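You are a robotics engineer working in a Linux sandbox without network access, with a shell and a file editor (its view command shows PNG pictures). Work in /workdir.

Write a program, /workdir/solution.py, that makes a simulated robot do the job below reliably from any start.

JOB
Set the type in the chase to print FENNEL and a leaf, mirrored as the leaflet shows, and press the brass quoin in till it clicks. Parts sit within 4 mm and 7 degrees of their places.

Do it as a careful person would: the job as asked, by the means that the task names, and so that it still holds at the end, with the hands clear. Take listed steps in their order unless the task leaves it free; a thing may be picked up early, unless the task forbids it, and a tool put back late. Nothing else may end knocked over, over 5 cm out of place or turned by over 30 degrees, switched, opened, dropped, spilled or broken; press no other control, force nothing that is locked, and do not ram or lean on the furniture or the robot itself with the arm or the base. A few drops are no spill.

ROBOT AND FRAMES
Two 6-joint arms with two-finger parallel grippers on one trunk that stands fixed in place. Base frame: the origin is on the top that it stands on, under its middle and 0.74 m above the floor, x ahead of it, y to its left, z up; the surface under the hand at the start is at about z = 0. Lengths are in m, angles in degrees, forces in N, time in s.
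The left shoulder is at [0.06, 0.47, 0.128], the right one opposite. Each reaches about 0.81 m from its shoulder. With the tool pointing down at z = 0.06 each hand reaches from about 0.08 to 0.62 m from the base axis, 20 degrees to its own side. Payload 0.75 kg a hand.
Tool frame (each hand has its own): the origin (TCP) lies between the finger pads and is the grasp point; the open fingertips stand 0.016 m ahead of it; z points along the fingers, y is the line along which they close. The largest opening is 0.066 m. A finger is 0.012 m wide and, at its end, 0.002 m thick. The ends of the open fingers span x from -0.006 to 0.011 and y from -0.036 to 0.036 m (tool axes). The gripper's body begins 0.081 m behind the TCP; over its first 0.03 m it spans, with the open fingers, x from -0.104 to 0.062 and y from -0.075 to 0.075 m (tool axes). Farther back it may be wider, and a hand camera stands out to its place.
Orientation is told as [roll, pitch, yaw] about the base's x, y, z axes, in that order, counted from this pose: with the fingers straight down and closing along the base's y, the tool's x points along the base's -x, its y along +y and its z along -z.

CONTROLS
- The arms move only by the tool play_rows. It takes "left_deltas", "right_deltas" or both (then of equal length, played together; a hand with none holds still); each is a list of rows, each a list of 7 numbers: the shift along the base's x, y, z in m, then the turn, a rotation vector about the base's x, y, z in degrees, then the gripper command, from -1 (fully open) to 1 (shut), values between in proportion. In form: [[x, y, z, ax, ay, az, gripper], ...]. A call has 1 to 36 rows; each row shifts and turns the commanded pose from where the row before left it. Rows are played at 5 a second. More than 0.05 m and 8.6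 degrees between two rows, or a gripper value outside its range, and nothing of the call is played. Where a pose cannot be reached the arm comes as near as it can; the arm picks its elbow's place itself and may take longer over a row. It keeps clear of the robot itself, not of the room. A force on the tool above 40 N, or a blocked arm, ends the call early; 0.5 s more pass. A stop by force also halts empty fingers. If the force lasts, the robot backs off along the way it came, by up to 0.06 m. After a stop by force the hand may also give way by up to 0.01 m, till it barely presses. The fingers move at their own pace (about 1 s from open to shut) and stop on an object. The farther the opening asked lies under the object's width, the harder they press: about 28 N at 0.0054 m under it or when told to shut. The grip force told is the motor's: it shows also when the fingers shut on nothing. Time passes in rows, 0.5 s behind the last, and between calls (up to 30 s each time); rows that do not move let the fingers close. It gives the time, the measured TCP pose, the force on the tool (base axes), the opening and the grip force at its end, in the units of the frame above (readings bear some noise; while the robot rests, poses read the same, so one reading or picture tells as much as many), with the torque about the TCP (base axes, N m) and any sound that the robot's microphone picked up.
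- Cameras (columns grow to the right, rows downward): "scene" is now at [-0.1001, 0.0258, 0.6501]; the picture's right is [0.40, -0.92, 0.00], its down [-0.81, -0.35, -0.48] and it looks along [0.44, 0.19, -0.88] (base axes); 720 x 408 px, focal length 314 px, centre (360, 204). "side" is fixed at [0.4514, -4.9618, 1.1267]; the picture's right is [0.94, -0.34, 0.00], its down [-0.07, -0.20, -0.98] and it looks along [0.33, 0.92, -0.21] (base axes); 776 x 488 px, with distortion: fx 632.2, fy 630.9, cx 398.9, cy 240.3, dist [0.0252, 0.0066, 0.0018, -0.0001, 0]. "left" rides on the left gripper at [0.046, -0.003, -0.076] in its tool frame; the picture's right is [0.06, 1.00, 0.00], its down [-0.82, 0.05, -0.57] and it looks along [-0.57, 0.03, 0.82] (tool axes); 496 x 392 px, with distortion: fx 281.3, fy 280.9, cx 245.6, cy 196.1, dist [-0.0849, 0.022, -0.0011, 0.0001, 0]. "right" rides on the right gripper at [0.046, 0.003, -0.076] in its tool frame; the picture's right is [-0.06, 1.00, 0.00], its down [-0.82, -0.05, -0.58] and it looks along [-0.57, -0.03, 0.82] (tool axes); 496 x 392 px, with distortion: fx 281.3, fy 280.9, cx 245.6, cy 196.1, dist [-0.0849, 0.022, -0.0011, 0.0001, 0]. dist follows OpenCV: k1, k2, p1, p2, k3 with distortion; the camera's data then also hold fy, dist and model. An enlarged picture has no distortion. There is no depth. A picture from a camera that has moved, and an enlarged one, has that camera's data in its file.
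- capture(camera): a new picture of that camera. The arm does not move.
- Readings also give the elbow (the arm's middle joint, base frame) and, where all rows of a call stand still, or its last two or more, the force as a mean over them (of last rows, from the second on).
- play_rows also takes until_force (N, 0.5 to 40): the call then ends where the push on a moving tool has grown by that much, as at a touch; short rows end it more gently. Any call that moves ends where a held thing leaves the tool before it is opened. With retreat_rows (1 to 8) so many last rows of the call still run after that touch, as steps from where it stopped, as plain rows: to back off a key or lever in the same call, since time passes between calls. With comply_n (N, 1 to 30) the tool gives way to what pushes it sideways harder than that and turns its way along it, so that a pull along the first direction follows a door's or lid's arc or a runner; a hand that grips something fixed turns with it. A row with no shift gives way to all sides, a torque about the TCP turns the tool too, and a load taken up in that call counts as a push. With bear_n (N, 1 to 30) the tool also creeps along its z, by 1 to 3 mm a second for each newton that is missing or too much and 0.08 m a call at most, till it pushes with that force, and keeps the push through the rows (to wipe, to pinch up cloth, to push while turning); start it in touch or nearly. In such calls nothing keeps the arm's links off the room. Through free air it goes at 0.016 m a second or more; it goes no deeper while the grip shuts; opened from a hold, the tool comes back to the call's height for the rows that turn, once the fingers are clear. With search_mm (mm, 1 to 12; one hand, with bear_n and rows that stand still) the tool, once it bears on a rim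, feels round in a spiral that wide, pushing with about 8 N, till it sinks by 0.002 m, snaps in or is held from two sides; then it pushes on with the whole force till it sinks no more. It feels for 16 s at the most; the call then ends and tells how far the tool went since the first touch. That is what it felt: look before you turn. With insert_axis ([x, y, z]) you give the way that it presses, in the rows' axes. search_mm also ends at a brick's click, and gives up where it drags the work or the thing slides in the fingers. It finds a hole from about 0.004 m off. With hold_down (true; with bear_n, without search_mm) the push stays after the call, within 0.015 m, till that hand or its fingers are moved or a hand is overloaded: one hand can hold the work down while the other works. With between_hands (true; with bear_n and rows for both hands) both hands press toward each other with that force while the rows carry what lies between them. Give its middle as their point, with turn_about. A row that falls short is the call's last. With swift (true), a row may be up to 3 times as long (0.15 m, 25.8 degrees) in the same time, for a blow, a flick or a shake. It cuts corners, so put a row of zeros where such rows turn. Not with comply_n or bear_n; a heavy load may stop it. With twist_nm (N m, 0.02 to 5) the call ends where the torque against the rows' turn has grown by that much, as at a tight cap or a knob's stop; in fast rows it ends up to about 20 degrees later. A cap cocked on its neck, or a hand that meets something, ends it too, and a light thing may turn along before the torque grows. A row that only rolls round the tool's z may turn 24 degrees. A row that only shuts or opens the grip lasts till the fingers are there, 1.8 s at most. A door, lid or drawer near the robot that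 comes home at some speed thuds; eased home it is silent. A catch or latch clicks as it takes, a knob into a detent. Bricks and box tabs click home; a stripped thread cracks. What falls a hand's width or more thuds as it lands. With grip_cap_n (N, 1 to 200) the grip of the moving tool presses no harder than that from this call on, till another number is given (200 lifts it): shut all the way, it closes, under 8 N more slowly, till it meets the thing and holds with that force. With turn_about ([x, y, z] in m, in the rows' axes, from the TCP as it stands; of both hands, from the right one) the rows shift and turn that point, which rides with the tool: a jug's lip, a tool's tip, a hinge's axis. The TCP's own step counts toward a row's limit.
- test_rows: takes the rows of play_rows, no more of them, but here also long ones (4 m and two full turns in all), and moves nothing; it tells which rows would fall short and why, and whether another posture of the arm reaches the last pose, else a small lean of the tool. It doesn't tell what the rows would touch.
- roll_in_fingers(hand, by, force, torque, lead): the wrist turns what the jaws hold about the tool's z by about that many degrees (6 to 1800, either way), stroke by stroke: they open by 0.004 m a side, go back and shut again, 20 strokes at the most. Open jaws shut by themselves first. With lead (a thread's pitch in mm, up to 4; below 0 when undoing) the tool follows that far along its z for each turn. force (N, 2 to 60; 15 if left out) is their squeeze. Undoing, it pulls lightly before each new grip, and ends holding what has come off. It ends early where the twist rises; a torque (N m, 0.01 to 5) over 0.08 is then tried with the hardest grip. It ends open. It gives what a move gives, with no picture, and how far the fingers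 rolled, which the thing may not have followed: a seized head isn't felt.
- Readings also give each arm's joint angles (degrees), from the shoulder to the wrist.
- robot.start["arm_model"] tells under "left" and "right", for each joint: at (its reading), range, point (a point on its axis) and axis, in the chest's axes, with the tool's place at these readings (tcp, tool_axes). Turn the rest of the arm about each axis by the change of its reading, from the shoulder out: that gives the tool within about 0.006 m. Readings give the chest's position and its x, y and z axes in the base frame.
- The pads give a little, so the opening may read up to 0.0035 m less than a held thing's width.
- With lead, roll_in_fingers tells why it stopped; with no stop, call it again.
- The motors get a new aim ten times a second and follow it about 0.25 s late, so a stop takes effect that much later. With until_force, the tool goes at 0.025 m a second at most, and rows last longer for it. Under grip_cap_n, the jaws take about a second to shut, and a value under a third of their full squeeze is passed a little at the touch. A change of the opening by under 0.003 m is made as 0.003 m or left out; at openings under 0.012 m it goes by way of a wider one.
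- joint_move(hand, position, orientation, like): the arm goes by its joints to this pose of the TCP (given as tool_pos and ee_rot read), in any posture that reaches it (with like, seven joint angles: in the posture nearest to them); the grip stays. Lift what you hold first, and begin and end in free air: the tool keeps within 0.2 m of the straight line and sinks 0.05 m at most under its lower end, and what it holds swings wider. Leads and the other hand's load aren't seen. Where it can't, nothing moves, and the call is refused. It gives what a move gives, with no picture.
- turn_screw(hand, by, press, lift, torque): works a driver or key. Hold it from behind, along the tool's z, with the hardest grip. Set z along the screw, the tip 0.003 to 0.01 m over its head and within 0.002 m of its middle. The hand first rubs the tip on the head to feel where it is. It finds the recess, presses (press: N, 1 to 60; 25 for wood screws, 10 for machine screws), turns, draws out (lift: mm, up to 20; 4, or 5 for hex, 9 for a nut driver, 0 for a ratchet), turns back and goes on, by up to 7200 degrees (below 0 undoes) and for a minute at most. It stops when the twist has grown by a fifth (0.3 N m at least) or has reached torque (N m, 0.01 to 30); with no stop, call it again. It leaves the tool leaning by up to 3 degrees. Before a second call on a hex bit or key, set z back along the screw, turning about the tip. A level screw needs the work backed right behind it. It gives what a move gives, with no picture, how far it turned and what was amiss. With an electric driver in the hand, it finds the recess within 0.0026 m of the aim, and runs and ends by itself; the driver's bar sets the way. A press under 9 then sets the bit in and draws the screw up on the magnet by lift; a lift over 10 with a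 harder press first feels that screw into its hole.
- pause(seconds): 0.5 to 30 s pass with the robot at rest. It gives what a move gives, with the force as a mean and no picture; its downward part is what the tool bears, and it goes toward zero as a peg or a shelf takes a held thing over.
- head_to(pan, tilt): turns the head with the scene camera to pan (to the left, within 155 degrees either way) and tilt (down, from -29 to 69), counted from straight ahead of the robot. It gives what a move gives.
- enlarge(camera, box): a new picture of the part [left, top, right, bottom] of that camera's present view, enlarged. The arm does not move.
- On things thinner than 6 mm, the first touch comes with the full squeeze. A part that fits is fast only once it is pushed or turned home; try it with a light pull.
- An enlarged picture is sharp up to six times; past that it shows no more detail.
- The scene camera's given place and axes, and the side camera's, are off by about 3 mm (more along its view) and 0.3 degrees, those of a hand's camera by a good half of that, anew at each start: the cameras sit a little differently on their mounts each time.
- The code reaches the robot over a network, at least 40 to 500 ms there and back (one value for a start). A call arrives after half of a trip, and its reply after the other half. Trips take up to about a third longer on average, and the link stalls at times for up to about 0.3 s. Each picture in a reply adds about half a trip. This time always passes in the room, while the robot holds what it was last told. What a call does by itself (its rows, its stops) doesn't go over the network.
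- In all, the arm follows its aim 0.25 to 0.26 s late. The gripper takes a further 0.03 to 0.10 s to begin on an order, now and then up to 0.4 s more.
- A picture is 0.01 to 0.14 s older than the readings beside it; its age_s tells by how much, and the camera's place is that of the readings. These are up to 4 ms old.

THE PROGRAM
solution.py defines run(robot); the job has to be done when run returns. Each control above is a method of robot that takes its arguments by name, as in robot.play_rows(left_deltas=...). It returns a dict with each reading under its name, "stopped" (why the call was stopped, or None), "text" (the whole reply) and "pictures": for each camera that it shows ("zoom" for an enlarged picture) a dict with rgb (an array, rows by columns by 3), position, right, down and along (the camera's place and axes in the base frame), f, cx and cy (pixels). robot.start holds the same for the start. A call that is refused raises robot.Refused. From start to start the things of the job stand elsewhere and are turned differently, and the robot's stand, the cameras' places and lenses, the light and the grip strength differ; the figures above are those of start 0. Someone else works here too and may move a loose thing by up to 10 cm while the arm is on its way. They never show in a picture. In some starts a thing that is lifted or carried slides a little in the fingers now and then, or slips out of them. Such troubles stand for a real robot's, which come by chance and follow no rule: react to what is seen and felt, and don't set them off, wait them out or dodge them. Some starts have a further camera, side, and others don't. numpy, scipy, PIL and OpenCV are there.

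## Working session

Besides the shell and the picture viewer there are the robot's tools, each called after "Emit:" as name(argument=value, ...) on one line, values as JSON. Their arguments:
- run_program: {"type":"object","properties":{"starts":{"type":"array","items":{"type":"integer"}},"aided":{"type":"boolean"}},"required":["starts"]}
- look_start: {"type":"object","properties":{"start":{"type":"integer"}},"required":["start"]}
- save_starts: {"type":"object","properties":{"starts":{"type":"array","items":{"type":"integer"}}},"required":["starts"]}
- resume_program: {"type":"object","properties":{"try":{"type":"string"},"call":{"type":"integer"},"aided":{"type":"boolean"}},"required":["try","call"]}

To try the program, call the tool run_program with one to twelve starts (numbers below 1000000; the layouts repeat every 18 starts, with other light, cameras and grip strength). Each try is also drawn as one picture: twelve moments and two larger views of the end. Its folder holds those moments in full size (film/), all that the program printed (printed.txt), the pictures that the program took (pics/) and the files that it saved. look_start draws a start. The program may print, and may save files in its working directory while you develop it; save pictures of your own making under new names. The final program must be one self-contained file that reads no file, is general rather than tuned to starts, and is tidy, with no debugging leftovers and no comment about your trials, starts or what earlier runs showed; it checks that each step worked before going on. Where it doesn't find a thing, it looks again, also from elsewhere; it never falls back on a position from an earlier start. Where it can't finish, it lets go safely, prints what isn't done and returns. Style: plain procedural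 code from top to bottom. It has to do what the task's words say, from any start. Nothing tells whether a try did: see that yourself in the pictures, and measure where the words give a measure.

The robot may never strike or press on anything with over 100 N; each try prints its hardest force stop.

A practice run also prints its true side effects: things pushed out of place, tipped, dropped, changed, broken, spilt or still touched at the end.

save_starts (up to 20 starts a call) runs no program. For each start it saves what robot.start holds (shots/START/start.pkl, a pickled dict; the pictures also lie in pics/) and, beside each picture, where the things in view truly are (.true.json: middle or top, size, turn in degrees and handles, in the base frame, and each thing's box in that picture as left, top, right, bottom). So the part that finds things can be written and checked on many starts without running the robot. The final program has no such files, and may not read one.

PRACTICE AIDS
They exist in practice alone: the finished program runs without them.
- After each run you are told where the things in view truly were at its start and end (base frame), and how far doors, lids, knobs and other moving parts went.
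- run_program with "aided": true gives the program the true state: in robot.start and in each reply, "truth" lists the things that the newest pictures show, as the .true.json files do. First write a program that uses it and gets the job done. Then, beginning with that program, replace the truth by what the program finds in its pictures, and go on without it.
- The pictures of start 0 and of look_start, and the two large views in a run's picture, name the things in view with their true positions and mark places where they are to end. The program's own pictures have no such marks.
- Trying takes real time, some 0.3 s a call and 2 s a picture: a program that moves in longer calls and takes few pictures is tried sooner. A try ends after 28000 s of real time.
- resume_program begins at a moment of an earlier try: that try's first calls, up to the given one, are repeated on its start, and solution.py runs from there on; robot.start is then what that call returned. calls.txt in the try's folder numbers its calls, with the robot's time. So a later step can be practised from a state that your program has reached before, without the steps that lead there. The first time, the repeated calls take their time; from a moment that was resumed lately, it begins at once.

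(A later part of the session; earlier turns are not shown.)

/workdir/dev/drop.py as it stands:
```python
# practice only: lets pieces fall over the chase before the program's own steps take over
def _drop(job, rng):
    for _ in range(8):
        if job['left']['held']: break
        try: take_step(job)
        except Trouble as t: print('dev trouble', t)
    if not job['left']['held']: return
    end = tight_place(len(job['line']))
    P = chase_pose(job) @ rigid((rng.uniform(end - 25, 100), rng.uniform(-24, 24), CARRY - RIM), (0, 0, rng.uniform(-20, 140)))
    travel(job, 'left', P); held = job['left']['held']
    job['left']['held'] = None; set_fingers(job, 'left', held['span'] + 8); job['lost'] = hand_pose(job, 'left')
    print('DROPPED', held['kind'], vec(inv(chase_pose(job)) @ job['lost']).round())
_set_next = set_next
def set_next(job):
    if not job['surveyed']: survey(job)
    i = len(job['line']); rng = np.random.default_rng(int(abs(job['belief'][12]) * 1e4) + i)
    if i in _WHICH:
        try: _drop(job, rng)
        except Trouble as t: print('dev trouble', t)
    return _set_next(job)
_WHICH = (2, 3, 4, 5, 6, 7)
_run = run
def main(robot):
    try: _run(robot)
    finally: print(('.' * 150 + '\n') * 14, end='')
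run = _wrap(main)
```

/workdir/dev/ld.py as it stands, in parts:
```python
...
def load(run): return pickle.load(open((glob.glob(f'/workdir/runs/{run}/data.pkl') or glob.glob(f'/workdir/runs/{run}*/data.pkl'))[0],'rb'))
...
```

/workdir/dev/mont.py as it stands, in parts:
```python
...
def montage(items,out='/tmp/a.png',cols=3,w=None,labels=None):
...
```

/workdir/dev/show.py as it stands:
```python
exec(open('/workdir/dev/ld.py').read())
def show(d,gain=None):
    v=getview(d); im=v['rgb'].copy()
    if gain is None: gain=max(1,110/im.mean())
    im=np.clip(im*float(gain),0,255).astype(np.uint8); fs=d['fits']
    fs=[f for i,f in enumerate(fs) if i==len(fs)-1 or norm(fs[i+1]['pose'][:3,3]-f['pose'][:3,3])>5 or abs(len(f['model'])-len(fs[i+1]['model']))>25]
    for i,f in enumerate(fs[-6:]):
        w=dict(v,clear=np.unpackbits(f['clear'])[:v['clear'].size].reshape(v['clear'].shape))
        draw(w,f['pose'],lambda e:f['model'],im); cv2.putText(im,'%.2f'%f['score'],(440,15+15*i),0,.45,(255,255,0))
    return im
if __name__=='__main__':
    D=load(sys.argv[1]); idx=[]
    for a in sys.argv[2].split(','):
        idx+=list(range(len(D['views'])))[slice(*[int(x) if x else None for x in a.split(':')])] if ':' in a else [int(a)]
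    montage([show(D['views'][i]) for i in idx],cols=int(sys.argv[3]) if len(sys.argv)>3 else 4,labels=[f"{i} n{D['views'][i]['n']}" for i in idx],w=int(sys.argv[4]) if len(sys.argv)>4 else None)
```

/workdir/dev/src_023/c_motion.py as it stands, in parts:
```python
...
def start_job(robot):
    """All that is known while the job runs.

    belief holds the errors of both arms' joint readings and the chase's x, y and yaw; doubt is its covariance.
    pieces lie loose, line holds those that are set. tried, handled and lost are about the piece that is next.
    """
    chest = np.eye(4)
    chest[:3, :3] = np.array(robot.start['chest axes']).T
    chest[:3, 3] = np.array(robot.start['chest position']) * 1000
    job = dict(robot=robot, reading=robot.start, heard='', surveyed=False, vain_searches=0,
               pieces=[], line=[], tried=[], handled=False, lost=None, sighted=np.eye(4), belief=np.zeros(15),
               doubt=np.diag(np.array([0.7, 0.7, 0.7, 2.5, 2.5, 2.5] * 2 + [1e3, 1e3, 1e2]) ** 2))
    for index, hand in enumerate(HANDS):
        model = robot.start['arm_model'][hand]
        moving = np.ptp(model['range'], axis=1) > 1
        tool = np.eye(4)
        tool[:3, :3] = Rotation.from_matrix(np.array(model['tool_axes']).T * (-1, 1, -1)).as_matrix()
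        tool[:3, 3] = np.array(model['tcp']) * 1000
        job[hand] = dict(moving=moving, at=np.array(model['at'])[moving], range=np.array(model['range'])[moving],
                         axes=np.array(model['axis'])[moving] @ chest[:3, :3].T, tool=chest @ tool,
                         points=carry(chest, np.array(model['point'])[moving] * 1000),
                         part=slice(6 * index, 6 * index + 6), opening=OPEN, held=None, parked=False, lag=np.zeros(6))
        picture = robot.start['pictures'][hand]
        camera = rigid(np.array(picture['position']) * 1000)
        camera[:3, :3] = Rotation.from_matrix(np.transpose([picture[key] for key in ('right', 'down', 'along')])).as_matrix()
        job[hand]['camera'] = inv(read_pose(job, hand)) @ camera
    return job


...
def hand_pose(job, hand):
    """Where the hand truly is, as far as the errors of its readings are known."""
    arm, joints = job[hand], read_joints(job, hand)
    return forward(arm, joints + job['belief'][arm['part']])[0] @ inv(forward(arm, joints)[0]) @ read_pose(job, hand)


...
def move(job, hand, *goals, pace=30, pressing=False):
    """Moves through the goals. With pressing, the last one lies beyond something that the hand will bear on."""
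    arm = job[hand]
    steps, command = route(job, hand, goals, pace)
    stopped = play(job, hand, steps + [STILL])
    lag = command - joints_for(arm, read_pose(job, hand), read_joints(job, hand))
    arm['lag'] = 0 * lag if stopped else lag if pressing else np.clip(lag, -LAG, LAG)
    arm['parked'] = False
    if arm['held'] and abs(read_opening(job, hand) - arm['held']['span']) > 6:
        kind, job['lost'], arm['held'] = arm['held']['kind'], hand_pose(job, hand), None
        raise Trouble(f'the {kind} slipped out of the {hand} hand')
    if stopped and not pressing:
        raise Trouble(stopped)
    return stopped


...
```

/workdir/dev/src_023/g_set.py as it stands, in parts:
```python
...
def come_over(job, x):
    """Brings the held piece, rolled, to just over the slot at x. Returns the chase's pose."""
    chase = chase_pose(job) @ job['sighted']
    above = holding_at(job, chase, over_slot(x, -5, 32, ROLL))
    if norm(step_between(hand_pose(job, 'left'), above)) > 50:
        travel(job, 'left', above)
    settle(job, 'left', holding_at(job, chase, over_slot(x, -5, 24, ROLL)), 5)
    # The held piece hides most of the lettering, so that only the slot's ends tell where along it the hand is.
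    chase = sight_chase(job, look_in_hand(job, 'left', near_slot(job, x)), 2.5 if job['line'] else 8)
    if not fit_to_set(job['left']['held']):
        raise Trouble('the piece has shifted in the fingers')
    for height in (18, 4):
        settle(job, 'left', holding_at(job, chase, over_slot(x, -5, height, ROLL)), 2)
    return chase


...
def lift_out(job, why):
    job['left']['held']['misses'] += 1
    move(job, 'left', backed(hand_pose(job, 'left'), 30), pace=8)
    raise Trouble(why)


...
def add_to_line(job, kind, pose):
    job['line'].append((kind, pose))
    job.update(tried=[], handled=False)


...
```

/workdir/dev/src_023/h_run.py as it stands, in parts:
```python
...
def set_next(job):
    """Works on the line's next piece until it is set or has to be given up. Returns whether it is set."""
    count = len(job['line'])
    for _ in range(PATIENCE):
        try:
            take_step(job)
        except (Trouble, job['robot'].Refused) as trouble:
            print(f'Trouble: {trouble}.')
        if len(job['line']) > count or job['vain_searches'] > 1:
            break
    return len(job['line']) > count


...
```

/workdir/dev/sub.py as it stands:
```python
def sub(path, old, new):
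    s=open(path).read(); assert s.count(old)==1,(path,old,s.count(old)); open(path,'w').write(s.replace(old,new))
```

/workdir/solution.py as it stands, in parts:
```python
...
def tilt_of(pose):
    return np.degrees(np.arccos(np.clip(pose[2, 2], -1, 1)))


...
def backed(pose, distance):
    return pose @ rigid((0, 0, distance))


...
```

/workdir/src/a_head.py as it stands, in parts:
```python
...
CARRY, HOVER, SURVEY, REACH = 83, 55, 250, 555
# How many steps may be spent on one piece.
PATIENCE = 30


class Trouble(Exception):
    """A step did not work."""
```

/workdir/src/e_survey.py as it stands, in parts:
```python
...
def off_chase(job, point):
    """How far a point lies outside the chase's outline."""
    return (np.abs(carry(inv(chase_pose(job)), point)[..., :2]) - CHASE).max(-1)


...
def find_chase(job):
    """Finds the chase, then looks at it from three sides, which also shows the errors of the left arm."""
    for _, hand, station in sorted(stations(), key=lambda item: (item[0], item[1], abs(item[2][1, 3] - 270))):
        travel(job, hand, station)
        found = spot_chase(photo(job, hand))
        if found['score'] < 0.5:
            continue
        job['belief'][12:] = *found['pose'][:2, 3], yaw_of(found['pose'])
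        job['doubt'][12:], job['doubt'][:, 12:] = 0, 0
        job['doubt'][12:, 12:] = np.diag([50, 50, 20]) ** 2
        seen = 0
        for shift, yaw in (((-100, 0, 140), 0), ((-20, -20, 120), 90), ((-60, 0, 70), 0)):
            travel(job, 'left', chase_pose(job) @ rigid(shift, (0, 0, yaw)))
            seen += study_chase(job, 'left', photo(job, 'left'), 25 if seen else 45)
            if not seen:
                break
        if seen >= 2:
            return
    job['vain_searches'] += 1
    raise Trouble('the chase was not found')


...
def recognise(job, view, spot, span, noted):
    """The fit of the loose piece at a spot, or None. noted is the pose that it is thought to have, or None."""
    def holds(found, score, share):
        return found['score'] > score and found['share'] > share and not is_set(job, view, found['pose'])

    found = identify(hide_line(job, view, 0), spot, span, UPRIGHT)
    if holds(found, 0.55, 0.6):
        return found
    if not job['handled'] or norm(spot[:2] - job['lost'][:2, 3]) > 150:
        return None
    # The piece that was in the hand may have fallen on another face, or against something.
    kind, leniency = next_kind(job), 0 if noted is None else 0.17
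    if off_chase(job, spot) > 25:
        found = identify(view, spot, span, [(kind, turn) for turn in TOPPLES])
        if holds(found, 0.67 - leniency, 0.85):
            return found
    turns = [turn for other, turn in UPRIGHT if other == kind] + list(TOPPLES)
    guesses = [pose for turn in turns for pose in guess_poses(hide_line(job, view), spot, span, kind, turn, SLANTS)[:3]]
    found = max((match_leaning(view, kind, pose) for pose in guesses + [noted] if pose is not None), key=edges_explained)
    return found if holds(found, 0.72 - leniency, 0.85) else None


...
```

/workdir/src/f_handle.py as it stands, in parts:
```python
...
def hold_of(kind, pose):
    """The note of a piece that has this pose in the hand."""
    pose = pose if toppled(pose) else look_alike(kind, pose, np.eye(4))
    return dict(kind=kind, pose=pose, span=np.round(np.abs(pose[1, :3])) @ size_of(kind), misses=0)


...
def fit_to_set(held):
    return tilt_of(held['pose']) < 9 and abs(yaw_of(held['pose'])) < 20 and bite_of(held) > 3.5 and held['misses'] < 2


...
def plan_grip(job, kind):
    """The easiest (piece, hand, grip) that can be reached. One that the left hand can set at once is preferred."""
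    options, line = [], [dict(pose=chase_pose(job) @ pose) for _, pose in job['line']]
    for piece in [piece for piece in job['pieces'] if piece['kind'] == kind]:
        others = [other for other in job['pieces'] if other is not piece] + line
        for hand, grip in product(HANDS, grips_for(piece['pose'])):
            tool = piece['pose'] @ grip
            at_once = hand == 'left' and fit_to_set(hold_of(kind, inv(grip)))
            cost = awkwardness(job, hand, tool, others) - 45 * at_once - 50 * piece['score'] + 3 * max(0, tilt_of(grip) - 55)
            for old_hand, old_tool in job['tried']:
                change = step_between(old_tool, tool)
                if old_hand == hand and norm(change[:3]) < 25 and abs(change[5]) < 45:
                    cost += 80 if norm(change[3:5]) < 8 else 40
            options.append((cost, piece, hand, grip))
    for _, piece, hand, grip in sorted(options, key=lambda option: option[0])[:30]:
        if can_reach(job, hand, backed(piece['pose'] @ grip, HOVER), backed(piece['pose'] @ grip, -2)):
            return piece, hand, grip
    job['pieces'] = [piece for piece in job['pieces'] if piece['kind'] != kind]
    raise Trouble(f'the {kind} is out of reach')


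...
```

Emit:
run_program(starts=[1,5,9,14])

```text
start 1: the program ran to its end; ended at 2974 s after 1580 calls; force stops 0; side effects: none; picture: runs/024_start1/film.png
truly, at the start (base frame, m): leaf ornament block middle [0.323, 0.136, 0.012], turned -175.0 degrees; letter l block middle [0.2, -0.151, 0.012], turned -68.0 degrees; letter e block middle [0.389, 0.042, 0.012], turned -9.0 degrees; letter n block middle [0.352, 0.476, 0.012], turned -135.0 degrees; letter n block middle [0.349, 0.374, 0.012], turned -97.0 degrees; letter e block middle [0.133, -0.008, 0.012], turned -11.0 degrees; letter f block middle [0.205, 0.356, 0.012], turned 74.0 degrees; brass quoin middle [0.273, -0.088, 0.01], turned 142.0 degrees; letter h block middle [0.32, 0.08, 0.012], turned -90.0 degrees; type chase middle [0.225, 0.15, 0.011], turned -90.0 degrees; letter t block middle [0.32, 0.22, 0.012], turned -90.0 degrees; leaflet middle [0.618, 0.136, 0.133], turned -89.0 degrees
truly, at the end (base frame, m): leaf ornament block middle [0.323, 0.136, 0.012], turned -175.0 degrees; letter l block middle [0.2, -0.151, 0.012], turned -68.0 degrees; letter e block middle [0.389, 0.042, 0.012], turned -9.0 degrees; letter n block middle [0.225, 0.108, 0.023], turned -90.0 degrees; letter n block middle [0.287, 0.098, 0.014], turned -26.0 degrees; letter e block middle [0.225, 0.083, 0.023], turned -90.0 degrees; letter f block middle [0.225, 0.062, 0.023], turned -90.0 degrees; brass quoin middle [0.273, -0.088, 0.01], turned 142.0 degrees; letter t block middle [0.32, 0.22, 0.012], turned -90.0 degrees; yard calathea middle [0.623, -0.455, 0.095], turned -111.0 degrees; type chase middle [0.225, 0.15, 0.011], turned -90.0 degrees; letter h block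 middle [0.328, 0.081, 0.012], turned -94.0 degrees
217.   17.8] yaw -90 off 9 n1
   v964 ident E 0.94 1.00 [390.7  42.4  21.3] yaw -9 off 3 n1
   v981 ident L 0.75 1.00 [ 198.6 -150.4   21.4] yaw -68 off 8 n1
   v982 ident quoin 0.87 1.00 [272.4 -86.5  15.8] yaw 142 off 20 n1
  [1579] look_again ['N'] TROUBLE the N was not found
Trouble: the N was not found.
Not set: N, E, L, leaf, quoin.
......................................................................................................................................................
......................................................................................................................................................
......................................................................................................................................................
......................................................................................................................................................
......................................................................................................................................................
......................................................................................................................................................
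......................................................................................................................................................
......................................................................................................................................................
......................................................................................................................................................
......................................................................................................................................................
......................................................................................................................................................
......................................................................................................................................................
......................................................................................................................................................
......................................................................................................................................................
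calls 1580 views 1042 cpu 765 clock [2974.0]

start 5: the program ran to its end; ended at 3317 s after 1602 calls; force stops 0; side effects: none; picture: runs/024_start5/film.png
truly, at the start (base frame, m): leaf ornament block middle [0.429, 0.054, 0.012], turned -126.0 degrees; letter l block middle [0.093, 0.032, 0.012], turned -1.0 degrees; letter e block middle [0.245, -0.188, 0.012], turned -85.0 degrees; letter n block middle [0.125, 0.288, 0.012], turned 101.0 degrees; letter n block middle [0.475, 0.351, 0.012], turned -81.0 degrees; letter e block middle [0.146, -0.215, 0.012], turned 145.0 degrees; letter f block middle [0.187, 0.147, 0.012], turned 103.0 degrees; brass quoin middle [0.32, -0.123, 0.01], turned -67.0 degrees; letter h block middle [0.37, 0.03, 0.012], turned -90.0 degrees; type chase middle [0.275, 0.1, 0.011], turned -90.0 degrees; letter t block middle [0.37, 0.17, 0.012], turned -90.0 degrees; leaflet middle [0.632, 0.109, 0.133], turned -91.0 degrees
truly, at the end (base frame, m): leaf ornament block middle [0.429, 0.054, 0.012], turned -126.0 degrees; letter l block middle [0.093, 0.032, 0.012], turned -1.0 degrees; letter e block middle [0.275, 0.033, 0.023], turned -90.0 degrees; letter n block middle [0.275, 0.058, 0.023], turned 90.0 degrees; letter n block middle [0.372, -0.066, 0.014], turned -99.0 degrees; letter e block middle [0.146, -0.215, 0.012], turned 145.0 degrees; letter f block middle [0.275, 0.012, 0.023], turned -90.0 degrees; brass quoin middle [0.32, -0.123, 0.01], turned -67.0 degrees; letter t block middle [0.37, 0.17, 0.012], turned -90.0 degrees; yard calathea middle [0.673, -0.505, 0.095], turned -111.0 degrees; type chase middle [0.275, 0.1, 0.011], turned -90.0 degrees
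4 -215.7   20.4] yaw 146 off 7 n1
   v953 no N 0.68 0.28 [277.6  57.5  39.1] yaw 91 off 14 n1
   v954 ident T 0.89 1.00 [372.  167.2  19.5] yaw -89 off 10 n1
   v972 ident leaf 0.94 1.00 [432.3  49.1  21.4] yaw -125 off 11 n1
  [1601] look_again ['N'] TROUBLE the N was not found
Trouble: the N was not found.
Not set: N, E, L, leaf, quoin.
......................................................................................................................................................
......................................................................................................................................................
......................................................................................................................................................
......................................................................................................................................................
......................................................................................................................................................
......................................................................................................................................................
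......................................................................................................................................................
......................................................................................................................................................
......................................................................................................................................................
......................................................................................................................................................
......................................................................................................................................................
......................................................................................................................................................
......................................................................................................................................................
......................................................................................................................................................
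calls 1602 views 1020 cpu 751 clock [3316.6]

start 9: the program ran to its end; ended at 529 s after 375 calls; force stops 23, the hardest at 54 N; side effects: none; picture: runs/024_start9/film.png
truly, at the start (base frame, m): leaf ornament block middle [0.28, 0.376, 0.012], turned -14.0 degrees; letter l block middle [0.306, -0.149, 0.012], turned -2.0 degrees; letter e block middle [0.317, -0.085, 0.012], turned -69.0 degrees; letter n block middle [0.203, 0.495, 0.012], turned -52.0 degrees; letter n block middle [0.196, 0.358, 0.012], turned -3.0 degrees; letter e block middle [0.143, 0.006, 0.012], turned 163.0 degrees; letter f block middle [0.117, 0.297, 0.012], turned 140.0 degrees; brass quoin middle [0.152, -0.151, 0.01], turned 131.0 degrees; yard calathea middle [0.623, -0.455, 0.095], turned -111.0 degrees; letter t block middle [0.32, 0.22, 0.012], turned -90.0 degrees; leaflet middle [0.533, 0.178, 0.133], turned -101.0 degrees; type chase middle [0.225, 0.15, 0.011], turned -90.0 degrees; letter h block middle [0.32, 0.08, 0.012], turned -90.0 degrees
truly, at the end (base frame, m): leaf ornament block middle [0.28, 0.376, 0.012], turned -14.0 degrees; letter l block middle [0.306, -0.149, 0.012], turned -2.0 degrees; letter e block middle [0.225, 0.083, 0.023], turned -90.0 degrees; letter n block middle [0.112, 0.112, 0.012], turned -45.0 degrees; letter n block middle [0.226, 0.109, 0.023], turned -90.0 degrees; letter e block middle [0.143, 0.006, 0.012], turned 163.0 degrees; letter f block middle [0.225, 0.062, 0.023], turned -90.0 degrees; brass quoin middle [0.152, -0.151, 0.01], turned 131.0 degrees; letter t block middle [0.32, 0.22, 0.012], turned -90.0 degrees; yard calathea middle [0.623, -0.455, 0.095], turned -111.0 degrees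; type chase middle [0.225, 0.15, 0.011], turned -90.0 degrees; leaflet middle [0.533, 0.178, 0.133], turned -101.0 degrees; letter h block middle [0.32, 0.08, 0.012], turned -90.0 degrees
orce on the tool passed its limit at 53 N (the readings are from after the stop); the commanded pose is now the measured one.
  [368] look_in_hand left v104 0.79 [-5.9  0.2  2.4  2.8  0.3  0.8]
   v105 ident N 0.92 1.00 [112.  110.8  19. ] yaw 135 off 1 n1
  [374] put_down left [112. 111.  19.   0.   0. 135.]
Not set: N, N, E, L, leaf, quoin.
......................................................................................................................................................
......................................................................................................................................................
......................................................................................................................................................
......................................................................................................................................................
......................................................................................................................................................
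......................................................................................................................................................
......................................................................................................................................................
......................................................................................................................................................
......................................................................................................................................................
......................................................................................................................................................
......................................................................................................................................................
......................................................................................................................................................
......................................................................................................................................................
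......................................................................................................................................................
calls 375 views 106 cpu 78 clock [529.0]

start 14: the program ran to its end; ended at 3779 s after 1820 calls; force stops 0; side effects: none; picture: runs/024_start14/film.png
truly, at the start (base frame, m): letter l block middle [0.283, -0.071, 0.012], turned -126.0 degrees; letter e block middle [0.267, -0.28, 0.012], turned -46.0 degrees; letter n block middle [0.289, 0.44, 0.012], turned 118.0 degrees; letter n block middle [0.408, 0.256, 0.012], turned 149.0 degrees; letter f block middle [0.269, 0.33, 0.012], turned -90.0 degrees; brass quoin middle [0.387, -0.048, 0.01], turned -178.0 degrees; letter h block middle [0.37, 0.03, 0.012], turned -90.0 degrees; type chase middle [0.275, 0.1, 0.011], turned -90.0 degrees; letter t block middle [0.37, 0.17, 0.012], turned -90.0 degrees; leaflet middle [0.624, 0.096, 0.133], turned -78.0 degrees
truly, at the end (base frame, m): letter e block middle [0.267, -0.28, 0.012], turned -46.0 degrees; yard calathea middle [0.673, -0.505, 0.095], turned -111.0 degrees; type chase middle [0.275, 0.1, 0.011], turned -90.0 degrees
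 20.1] yaw -89 off 36 n1
   v1094 ident quoin 0.82 1.00 [389.7 -42.6  17.6] yaw 2 off 22 n1
   v1105 ident quoin 0.86 1.00 [385.  -39.   15.3] yaw 3 off 40 n1
   v1113 ident E 0.88 1.00 [ 263.1 -276.6   19.8] yaw -46 off 3 n1
  [1819] look_again ['N'] TROUBLE the N was not found
Trouble: the N was not found.
Not set: N, E, L, leaf, quoin.
......................................................................................................................................................
......................................................................................................................................................
......................................................................................................................................................
......................................................................................................................................................
......................................................................................................................................................
......................................................................................................................................................
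......................................................................................................................................................
......................................................................................................................................................
......................................................................................................................................................
......................................................................................................................................................
......................................................................................................................................................
......................................................................................................................................................
......................................................................................................................................................
......................................................................................................................................................
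calls 1820 views 1137 cpu 827 clock [3779.0]
```

```bash
cd /workdir; for s in 9; do echo == $s; grep -A60 DROPPED runs/024_start$s/printed.txt | cut -c1-230 | head -70; done
```

```text
== 9
DROPPED N [38. -8. 60. -1.  0. 16.]
   v65 ident N 0.93 1.00 [216.4 114.8  37.8] top [0.6 0.  0.8] long [-0.8  0.   0.6] off 28 n13
  [166] look_again N 
  [169] plan_grip N left grip yaw -90 tilt 15, hand yaw 37 tilt 15 at (array([205., 490.,  21.]), array([0., 0., 1.]))
   v68 no N 0.58 1.00 [180.4 488.1  22.8] top [ 1.  -0.  -0.1] long [ 0.  1. -0.] off 15 n14
  [171] pick ['N'] TROUBLE the N does not lie where it did
Trouble: the N does not lie where it did.
   v70 ident N 0.92 1.00 [226.4 403.4  18.9] yaw 131 off 14 n1
  [175] look_again N 
  [176] plan_grip N left grip yaw 180 tilt 0, hand yaw -49 tilt 0 at (array([225., 404.,  19.]), array([0., 0., 1.]))
   v72 ident N 0.86 1.00 [224.5 405.8  18.5] yaw 131 off 2 n1
   v73 ident N 0.97 1.00 [224.4 405.9  20.4] yaw 131 off 0 n1
  [185] look_in_hand left v74 0.80 [-2.4  0.2 -9.6  0.2  1.2  0. ]
  [185] pick N 
  [188] look_in_hand left v75 0.71 [-2.4  0.2 -9.7  0.2  1.5  0.1]
  [188] sight_chase 0.81 [ 0.7 -0.   0.5  0.   0.9  0.2]
   !! 195 stopped in row 15 (left hand): the force on the tool passed its limit at 42 N (the readings are from after the stop); the commanded pose is now the measured one None
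  [195] push [35.8  1.6 16.6  0.5 -0.6 -0.4] F [-0.5, 2.0, 2.9]
Trouble: the N did not drop into the slot.
  [198] look_in_hand left v76 0.30 [-2.4  0.2 -9.7  0.2  1.5  0.1]
  [198] sight_chase 0.75 [ 0.6 -0.1  0.4  0.1  0.9  0.1]
  [202] push [36.2  8.1 20.6  1.3 -1.3 -0.3] F [5.0, -0.3, 29.3]
Trouble: the N did not drop into the slot.
  [206] look_in_hand left v77 0.26 [-2.4  0.2 -9.7  0.2  1.5  0.1]
   v78 ident N 0.91 1.00 [113.9 115.9  19. ] yaw 111 off 4 n1
  [212] put_down left [114. 116.  19.   0.   0. 111.]
  [213] plan_grip N left grip yaw 180 tilt 0, hand yaw -69 tilt 0 at (array([114., 116.,  19.]), array([0., 0., 1.]))
   v79 ident N 0.88 1.00 [114.5 115.7  18.4] yaw 111 off 0 n1
   v80 ident N 1.00 1.00 [114.3 115.6  20. ] yaw 111 off 0 n1
  [223] look_in_hand left v81 0.84 [-4.6  0.2 -5.   0.4  0.4  0.1]
  [223] pick N 
  [226] look_in_hand left v82 0.74 [-4.8  0.2 -4.8 -0.   0.6  0. ]
  [226] sight_chase 0.76 [ 1.6 -0.1  1.4  0.   0.9  0.2]
   !! 233 stopped in row 4 (left hand): the force on the tool passed its limit at 44 N (the readings are from after the stop); the commanded pose is now the measured one None
  [233] push [35.5 -0.5 27.5 -9.9 -0.6 -0.1] F [-1.7, 3.6, 1.7]
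Trouble: the N did not drop into the slot.
  [236] look_in_hand left v83 0.56 [-3.2 -0.7 -0.3 -0.6 -1.6 -0. ]
  [236] sight_chase 0.77 [1.1 0.  0.7 0.1 0.8 0.1]
   !! 244 stopped in row 2 (left hand): the force on the tool passed its limit at 40 N (the readings are from after the stop); the commanded pose is now the measured one None
Trouble: stopped in row 2 (left hand): the force on the tool passed its limit at 40 N (the readings are from after the stop); the commanded pose is now the measured one.
  [246] look_in_hand left v84 0.62 [-5.8 -0.5  3.3  0.2 -0.2 -1.5]
  [246] sight_chase 0.81 [ 1.2 -0.1  0.8  0.   0.9  0.1]
   !! 251 stopped in row 2 (left hand): the force on the tool passed its limit at 41 N (the readings are from after the stop); the commanded pose is now the measured one None
Trouble: stopped in row 2 (left hand): the force on the tool passed its limit at 41 N (the readings are from after the stop); the commanded pose is now the measured one.
  [253] look_in_hand left v85 0.70 [-5.8 -0.5  3.4  2.5  0.   0.1]
  [253] sight_chase 0.80 [ 1.1 -0.1  0.5  0.   0.8  0.1]
   !! 257 stopped in row 2 (left hand): the force on the tool passed its limit at 48 N (the readings are from after the stop); the commanded pose is now the measured one None
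Trouble: stopped in row 2 (left hand): the force on the tool passed its limit at 48 N (the readings are from after the stop); the commanded pose is now the measured one.
  [259] look_in_hand left v86 0.71 [-5.6 -0.4  3.4  2.8  0.3  0.2]
  [259] sight_chase 0.79 [0.8 0.1 0.3 0.  0.9 0.1]
   !! 263 stopped in row 2 (left hand): the force on the tool passed its limit at 43 N (the readings are from after the stop); the commanded pose is now the measured one None
Trouble: stopped in row 2 (left hand): the force on the tool passed its limit at 43 N (the readings are from after the stop); the commanded pose is now the measured one.
  [265] look_in_hand left v87 0.73 [-5.6 -0.4  3.3  3.   0.2  0.3]
  [265] sight_chase 0.77 [ 1.1  0.   0.6 -0.1  0.8  0.1]
   !! 269 stopped in row 2 (left hand): the force on the tool passed its limit at 40 N (the readings are from after the stop); the commanded pose is now the measured one None
Trouble: stopped in row 2 (left hand): the force on the tool passed its limit at 40 N (the readings are from after the stop); the commanded pose is now the measured one.
  [271] look_in_hand left v88 0.71 [-5.3 -0.3  3.3  2.8  0.9  0.2]
  [271] sight_chase 0.76 [ 1.1  0.   0.6 -0.   0.9  0.1]
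   !! 277 stopped in row 2 (left hand): the force on the tool passed its limit at 43 N (the readings are from after the stop); the commanded pose is now the measured one None
Trouble: stopped in row 2 (left hand): the force on the tool passed its limit at 43 N (the readings are from after the stop); the commanded pose is now the measured one.
  [279] look_in_hand left v89 0.69 [-5.4 -0.3  3.3  2.8  0.9  0.3]
```

```bash
cd /workdir && for s in 1 5 14; do echo == $s; grep -A400 DROPPED runs/024_start$s/printed.txt | grep -v 'ident [THEL] \|ident leaf\|ident quoin\|push\|sight_chase' | cut -c1-170 | head -48; done
```

```text
== 1
DROPPED N [88. 25. 61.  1.  0.  8.]
   v48 no N 0.54 1.00 [283.8  95.9  21.8] top [ 0.9 -0.4  0. ] long [-0. -0.  1.] off 19 n13
   v50 no N 0.68 0.74 [275.8 -93.   19.7] top [ 0.1  0.2 -1. ] long [ 0.8 -0.6 -0. ] off 15 n14
   v54 ident N 0.76 1.00 [284.1  96.6  24.2] top [-0.9  0.4 -0. ] long [-0.4 -0.9 -0. ] off 12 n13
  [127] look_again N 
  [128] plan_grip N left grip yaw 180 tilt 0, hand yaw -136 tilt 0 at (array([353., 467.,  21.]), array([0., 0., 1.]))
   v56 ident N 0.91 1.00 [352.6 472.   21.8] yaw 45 off 5 n1
   v57 ident N 0.82 1.00 [352.4 472.2  20.3] yaw 45 off 1 n1
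   v58 ident N 0.84 1.00 [352.7 472.8  22. ] yaw 45 off 0 n1
  [140] look_in_hand left v59 0.83 [-3.6  0.3 -7.  -0.8 -0.3 -0.2]
  [140] pick N 
  [142] look_in_hand left v60 0.78 [-3.5  0.3 -7.4 -0.5 -0.1 -0.1]
  [150] check_seat N v61 0.91 [41.4  0.1 10.5  0.1 -0.1 -0.1] want 42.0
  [151] plan_grip N left grip yaw -180 tilt 55, hand yaw -25 tilt 35 at (array([284.,  97.,  24.]), array([-0.9,  0.4, -0. ]))
  [153] pick ['N'] TROUBLE the N does not lie where it did
dev trouble the N does not lie where it did
   v73 no quoin 0.64 0.59 [271.6 -93.4  20.6] yaw 142 off 17 n1
  [332] look_again ['N'] TROUBLE the N was not found
dev trouble the N was not found
  [509] look_again ['N'] TROUBLE the N was not found
dev trouble the N was not found
  [687] look_again ['N'] TROUBLE the N was not found
dev trouble the N was not found
  [864] look_again ['N'] TROUBLE the N was not found
dev trouble the N was not found
  [1046] look_again ['N'] TROUBLE the N was not found
dev trouble the N was not found
  [1222] look_again ['N'] TROUBLE the N was not found
dev trouble the N was not found
  [1401] look_again ['N'] TROUBLE the N was not found
dev trouble the N was not found
  [1579] look_again ['N'] TROUBLE the N was not found
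Trouble: the N was not found.
Not set: N, E, L, leaf, quoin.
......................................................................................................................................................
......................................................................................................................................................
......................................................................................................................................................
......................................................................................................................................................
......................................................................................................................................................
......................................................................................................................................................
......................................................................................................................................................
......................................................................................................................................................
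......................................................................................................................................................
......................................................................................................................................................
......................................................................................................................................................
......................................................................................................................................................
......................................................................................................................................................
......................................................................................................................................................
== 5
DROPPED N [89. 22. 60.  2.  3. 66.]
   v56 no N 0.61 1.00 [379.5 -67.8  21.6] top [ 0.2  1.  -0. ] long [-1.   0.2 -0. ] off 23 n14
   v59 no N 0.61 1.00 [380.  -68.6  22. ] top [ 0.2  1.  -0. ] long [-1.   0.2 -0. ] off 20 n14
   v61 no F 0.50 0.22 [274.5  24.7  38.3] yaw 0 off 5 n13
   v62 no N 0.84 0.74 [375.2 -66.4  26.3] top [ 0.2  1.  -0.1] long [-0.   0.1  1. ] off 15 n14
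   v67 no N 0.88 0.64 [376.  -67.8  23.8] top [0.2 1.  0. ] long [-0. -0.  1.] off 29 n14
   v72 no N 0.79 0.84 [378.5 -70.7  21.9] top [ 0.2  1.  -0. ] long [-1.   0.2 -0. ] off 31 n14
   v75 no L 0.51 0.38 [290.8  14.7  37.7] yaw -179 off 11 n13
   v77 ident N 0.77 1.00 [380.  -67.   24.1] top [ 0.2  1.  -0. ] long [-1.   0.2 -0. ] off 23 n2
  [190] look_again N 
  [192] plan_grip N left grip yaw 180 tilt 0, hand yaw -80 tilt 0 at (array([133., 285.,  21.]), array([0., 0., 1.]))
   v78 ident N 0.85 1.00 [133.4 284.6  18.6] yaw 101 off 1 n1
   v79 ident N 0.92 1.00 [133.6 284.3  20.1] yaw 101 off 0 n1
  [201] look_in_hand left v80 0.82 [-2.   0.3 -5.9 -0.4 -0.   0.3]
  [201] pick N 
  [203] look_in_hand left v81 0.69 [-2.2  0.4 -5.6 -0.  -0.2  0.3]
  [214] check_seat N v82 0.83 [41.4 -0.5 10.5  0.1 -0.3  0.4] want 42.0
  [215] plan_grip N left grip yaw -180 tilt 55, hand yaw -99 tilt 35 at (array([380., -67.,  24.]), array([ 0.2,  1. , -0. ]))
  [217] pick ['N'] TROUBLE the N does not lie where it did
dev trouble the N does not lie where it did
  [390] look_again ['N'] TROUBLE the N was not found
dev trouble the N was not found
   v264 no T 0.95 0.59 [378.5 170.9  17.8] yaw -90 off 37 n1
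   v290 no quoin 0.50 0.85 [558.9 304.9  21. ] yaw 88 off 25 n1
  [564] look_again ['N'] TROUBLE the N was not found
dev trouble the N was not found
   v393 no T 0.56 0.31 [276.1  29.7  36.5] yaw 88 off 8 n1
   v407 no quoin 0.50 0.83 [559.1 305.   20.3] yaw 88 off 25 n1
  [736] look_again ['N'] TROUBLE the N was not found
dev trouble the N was not found
   v436 no N 0.52 0.33 [277.6  55.4  38.5] yaw 90 off 14 n1
  [912] look_again ['N'] TROUBLE the N was not found
dev trouble the N was not found
   v556 no N 0.55 0.35 [277.3  55.7  39. ] yaw 90 off 17 n1
   v629 no T 0.56 0.30 [275.7  30.   36.6] yaw 89 off 9 n1
  [1083] look_again ['N'] TROUBLE the N was not found
dev trouble the N was not found
   v671 no N 0.54 0.35 [277.1  55.6  39.2] yaw 90 off 15 n1
   v746 no T 0.56 0.31 [275.6  30.1  37.2] yaw 89 off 10 n1
  [1255] look_again ['N'] TROUBLE the N was not found
dev trouble the N was not found
   v787 no N 0.56 0.33 [277.6  55.9  38.6] yaw 90 off 15 n1
   v808 no N 0.55 0.47 [285.7   5.2  37.7] yaw 92 off 12 n1
   v838 no N 0.67 0.26 [277.6  57.9  38.6] yaw 91 off 15 n1
   v862 no T 0.62 0.39 [274.4  28.1  37.3] yaw 91 off 9 n1
   v876 no quoin 0.50 0.85 [558.1 306.8  20. ] yaw 88 off 25 n1
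  [1426] look_again ['N'] TROUBLE the N was not found
dev trouble the N was not found
== 14
DROPPED N [ 47.  10.  55.  -0.   1. -11.]
   v53 ident N 0.89 1.00 [272.5  88.2  38. ] top [-0.5  0.1 -0.8] long [0.2 1.  0. ] off 15 n13
  [132] look_again N 
  [134] plan_grip N left grip yaw 90 tilt 0, hand yaw -121 tilt 0 at (array([410., 261.,  18.]), array([0., 0., 1.]))
   v57 ident N 1.01 1.00 [407.4 256.2  20.5] yaw 148 off 5 n1
   v58 ident N 0.86 1.00 [407.2 255.9  19.5] yaw 148 off 0 n1
   v59 ident N 0.87 1.00 [407.4 256.1  20. ] yaw 148 off 0 n1
  [146] look_in_hand left v60 0.90 [ -2.4   0.1  -7.    0.5  -0.  -89.7]
  [146] pick N 
  [149] look_in_hand left v61 0.95 [ -2.1   0.1  -9.6  -0.7   0.6 -89.7]
   v62 ident N 0.95 1.00 [326.  291.3  20. ] yaw 91 off 1 n1
  [155] put_down left [326. 291.  20.   0.   0.  91.]
  [156] plan_grip N left grip yaw 180 tilt 0, hand yaw -89 tilt 0 at (array([326., 291.,  20.]), array([0., 0., 1.]))
   v63 ident N 0.86 1.00 [326.4 290.3  19. ] yaw 91 off 1 n1
   v64 ident N 0.93 1.00 [326.  290.6  20. ] yaw 90 off 0 n1
  [168] look_in_hand left v65 0.86 [-1.6  0.  -5.3 -0.1 -0.3  0.4]
  [168] pick N 
  [170] look_in_hand left v66 0.74 [-1.5  0.2 -7.6  0.6  1.1  0.6]
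  [185] check_seat ['N'] TROUBLE the N does not sit in the slot
Trouble: the N does not sit in the slot.
   v71 ident N 0.84 0.95 [271.5  67.9  39. ] yaw 92 off 13 n1
  [191] look_again N 
  [193] plan_grip N left grip yaw 180 tilt 0, hand yaw -88 tilt 0 at (array([272.,  68.,  39.]), array([0., 0., 1.]))
   v74 ident N 0.75 1.00 [274.3  73.3  34.8] yaw 91 off 5 n1
   v75 ident N 0.82 1.00 [274.3  72.1  33.3] yaw 91 off 2 n1
  [202] look_in_hand left v76 0.88 [-3.2  0.  -6.8  0.2 -1.6  0.2]
  [202] pick N 
  [204] look_in_hand left v77 0.85 [-3.1  0.1 -6.9  0.7 -1.7  0.2]
  [212] check_seat N v78 0.85 [41.3 -0.1 10.6  0.1 -0.1  0.1] want 42.0
   v80 no T 0.63 0.36 [269.9  60.6  38.1] yaw -0 off 13 n1
   v81 no T 0.68 0.36 [270.1  60.   38.3] yaw -0 off 17 n1
   v100 no N 0.57 0.45 [271.1  64.1  37.6] yaw 90 off 17 n1
  [388] look_again ['N'] TROUBLE the N was not found
dev trouble the N was not found
   v200 no H 0.65 0.43 [274.9  70.4  41. ] yaw -90 off 20 n1
  [567] look_again ['N'] TROUBLE the N was not found
dev trouble the N was not found
   v313 no H 0.62 0.32 [272.1  60.3  38.2] yaw 89 off 10 n1
   v349 no T 0.91 0.37 [280.6  62.8  38.9] yaw -0 off 12 n1
  [748] look_again ['N'] TROUBLE the N was not found
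dev trouble the N was not found
   v433 no T 0.67 0.28 [268.8  20.6  37.8] yaw -0 off 11 n1
   v447 no N 0.56 0.27 [275.9  63.8  38.9] yaw 90 off 18 n1
   v453 no T 0.70 0.47 [267.7  62.8  37. ] yaw -0 off 18 n1
   v455 no H 0.60 0.41 [270.4  62.7  37. ] yaw -90 off 15 n1
   v465 no H 0.89 0.45 [276.8  66.7  37.7] yaw 90 off 14 n1
  [929] look_again ['N'] TROUBLE the N was not found
dev trouble the N was not found
```

```bash
cd /workdir && ls -la runs/024_start*/data.pkl; cat > /tmp/s.py <<'EOF'
exec(open('/workdir/dev/show.py').read().split("if __name__")[0])
ims=[];lab=[]
for run,idx in (('024_start14',(53,66,67,71,78,100)),('024_start9',(65,75)),('024_start1',(48,54)),('024_start5',(56,62))):
    D=load(run)
    for i in idx: ims.append(show(D['views'][i])); lab.append(run[-2:]+' %d'%i)
    del D
montage(ims,cols=4,labels=lab,w=380)
EOF
python3 /tmp/s.py; df -h /workdir | tail -1
```

```text
-rw-r--r-- 1 agent agent 635342358 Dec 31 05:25 runs/024_start1/data.pkl
-rw-r--r-- 1 agent agent 695020222 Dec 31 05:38 runs/024_start14/data.pkl
-rw-r--r-- 1 agent agent 622624536 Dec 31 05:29 runs/024_start5/data.pkl
-rw-r--r-- 1 agent agent  81036519 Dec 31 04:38 runs/024_start9/data.pkl
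/dev/vda        252G   13G   69G  16% /
```

View /tmp/a.png

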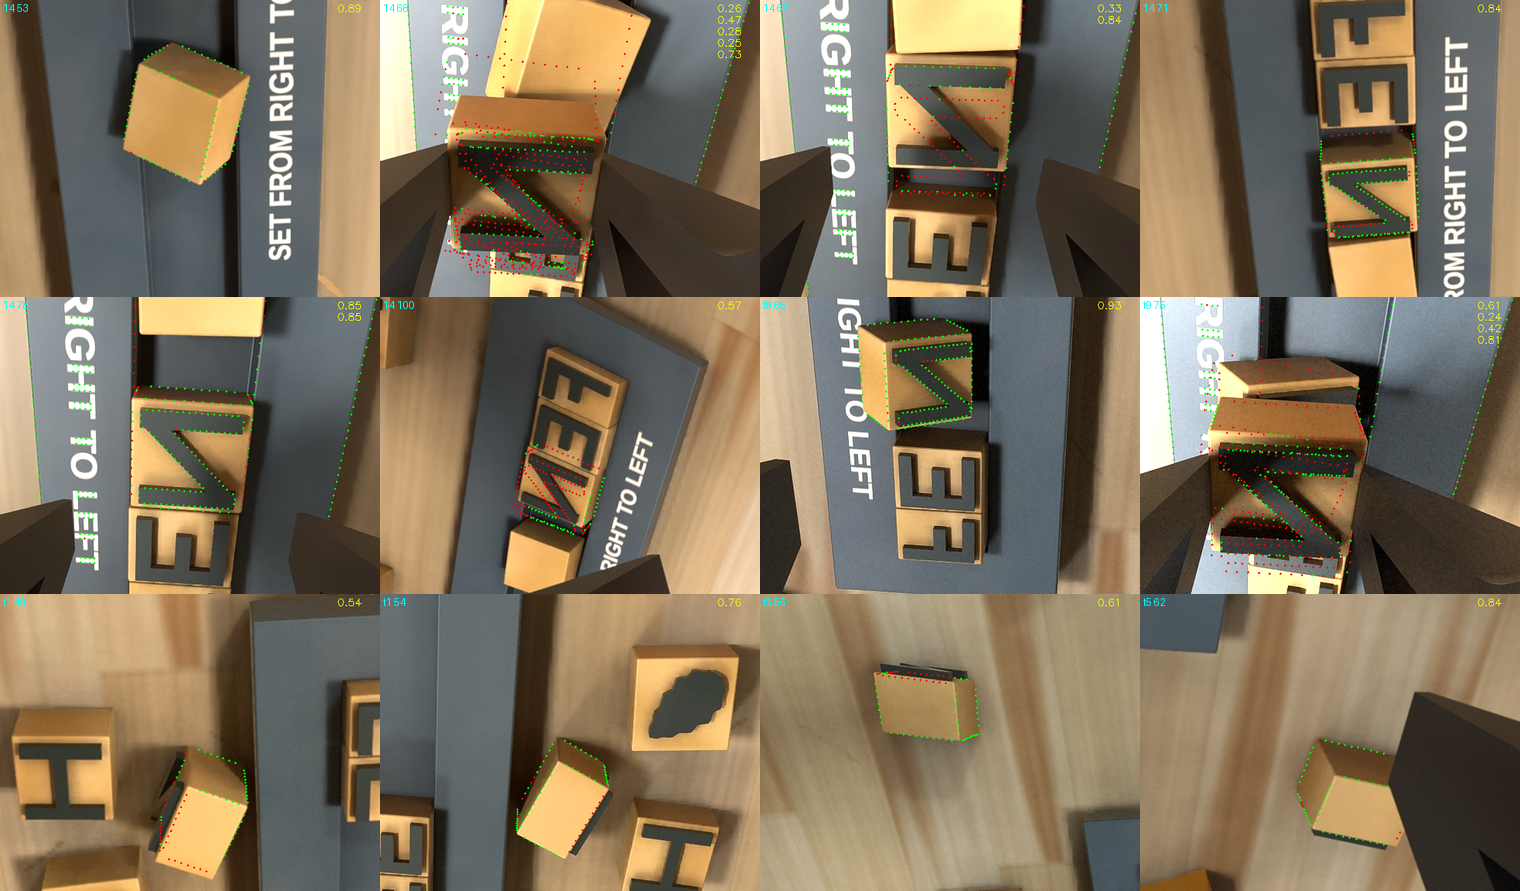

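```bash
cd /workdir && rm -f runs/024_start{1,5,14}/data.pkl && cat > /tmp/e.py <<'EOF'
exec(open('dev/sub.py').read())
sub('src/a_head.py', """# How many steps may be spent on one piece.
PATIENCE = 30
""", """# How many steps may be spent on one piece, and how many setbacks: a stop by force is one, a vain search three.
PATIENCE, SETBACKS = 30, 6
""")
sub('src/c_motion.py', "surveyed=False, vain_searches=0,", "surveyed=False, setbacks=0,")
sub('src/c_motion.py', "pieces lie loose, line holds those that are set. tried, handled and lost are about the piece that is next.",
    "pieces lie loose, line holds those that are set. setbacks, tried, handled and lost are about the piece that is next.")
sub('src/c_motion.py', """    if stopped and not pressing:
        raise Trouble(stopped)
""", """    job['setbacks'] += bool(stopped)
    if stopped and not pressing:
        raise Trouble(stopped)
""")
sub('src/e_survey.py', """    job['vain_searches'] += 1
    raise Trouble('the chase""", """    job['setbacks'] += 3
    raise Trouble('the chase""")
sub('src/e_survey.py', """    job['vain_searches'] += 1
    raise Trouble(f'the {kind} was not""", """    job['setbacks'] += 3
    raise Trouble(f'the {kind} was not""")
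sub('src/e_survey.py', "job['lost'][:2, 3]) > 150:", "job['lost'][:2, 3]) > 160 + 60 * job['setbacks']:")
sub('src/f_handle.py', """    for piece in [piece for piece in job['pieces'] if piece['kind'] == kind]:
        others""", """    alike = [piece for piece in job['pieces'] if piece['kind'] == kind]
    astray = [piece for piece in alike if tilt_of(piece['pose']) > 10 or off_chase(job, piece['pose'][:3, 3]) < 0]
    for piece in astray or alike:
        others""")
sub('src/f_handle.py', '''    """The easiest (piece, hand, grip) that can be reached. One that the left hand can set at once is preferred."""
''', '''    """The easiest (piece, hand, grip) that can be reached. One that the left hand can set at once is preferred.

    Of two like pieces, one that has fallen over or lies on the chase goes first.
    """
''')
sub('src/g_set.py', "job.update(tried=[], handled=False)", "job.update(setbacks=0, tried=[], handled=False)")
sub('src/g_set.py', """    job['left']['held']['misses'] += 1
    move(job, 'left', backed(hand_pose(job, 'left'), 30), pace=8)""", """    move(job, 'left', backed(hand_pose(job, 'left'), 30), pace=8)""")
sub('src/g_set.py', """        raise Trouble('the piece has shifted in the fingers')
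""", """        raise Trouble('the piece has shifted in the fingers')
    job['left']['held']['attempts'] += 1
""")
sub('src/f_handle.py', "misses=0)", "attempts=0)")
sub('src/f_handle.py', "held['misses'] < 2", "held['attempts'] < 2")
sub('src/h_run.py', "job['vain_searches'] > 1:", "job['setbacks'] >= SETBACKS:")
sub('dev/drop.py', "        if job['left']['held']: break\n", "        if job['left']['held'] or job['setbacks'] > 2: break\n")
sub('dev/drop.py', "_WHICH = (2, 3, 4, 5, 6, 7)", "_WHICH = (1, 3, 5, 6, 7)\nSETBACKS = 3")
EOF
python3 /tmp/e.py; grep -n "vain_searches\|misses'" src/*.py dev/hook.py dev/drop.py; sh dev/mk.sh dev/drop.py && python3 dev/names.py solution.py
```

```text
undefined []
unused ['_truth', '__getattr__', None, 't0', '__init__']
```

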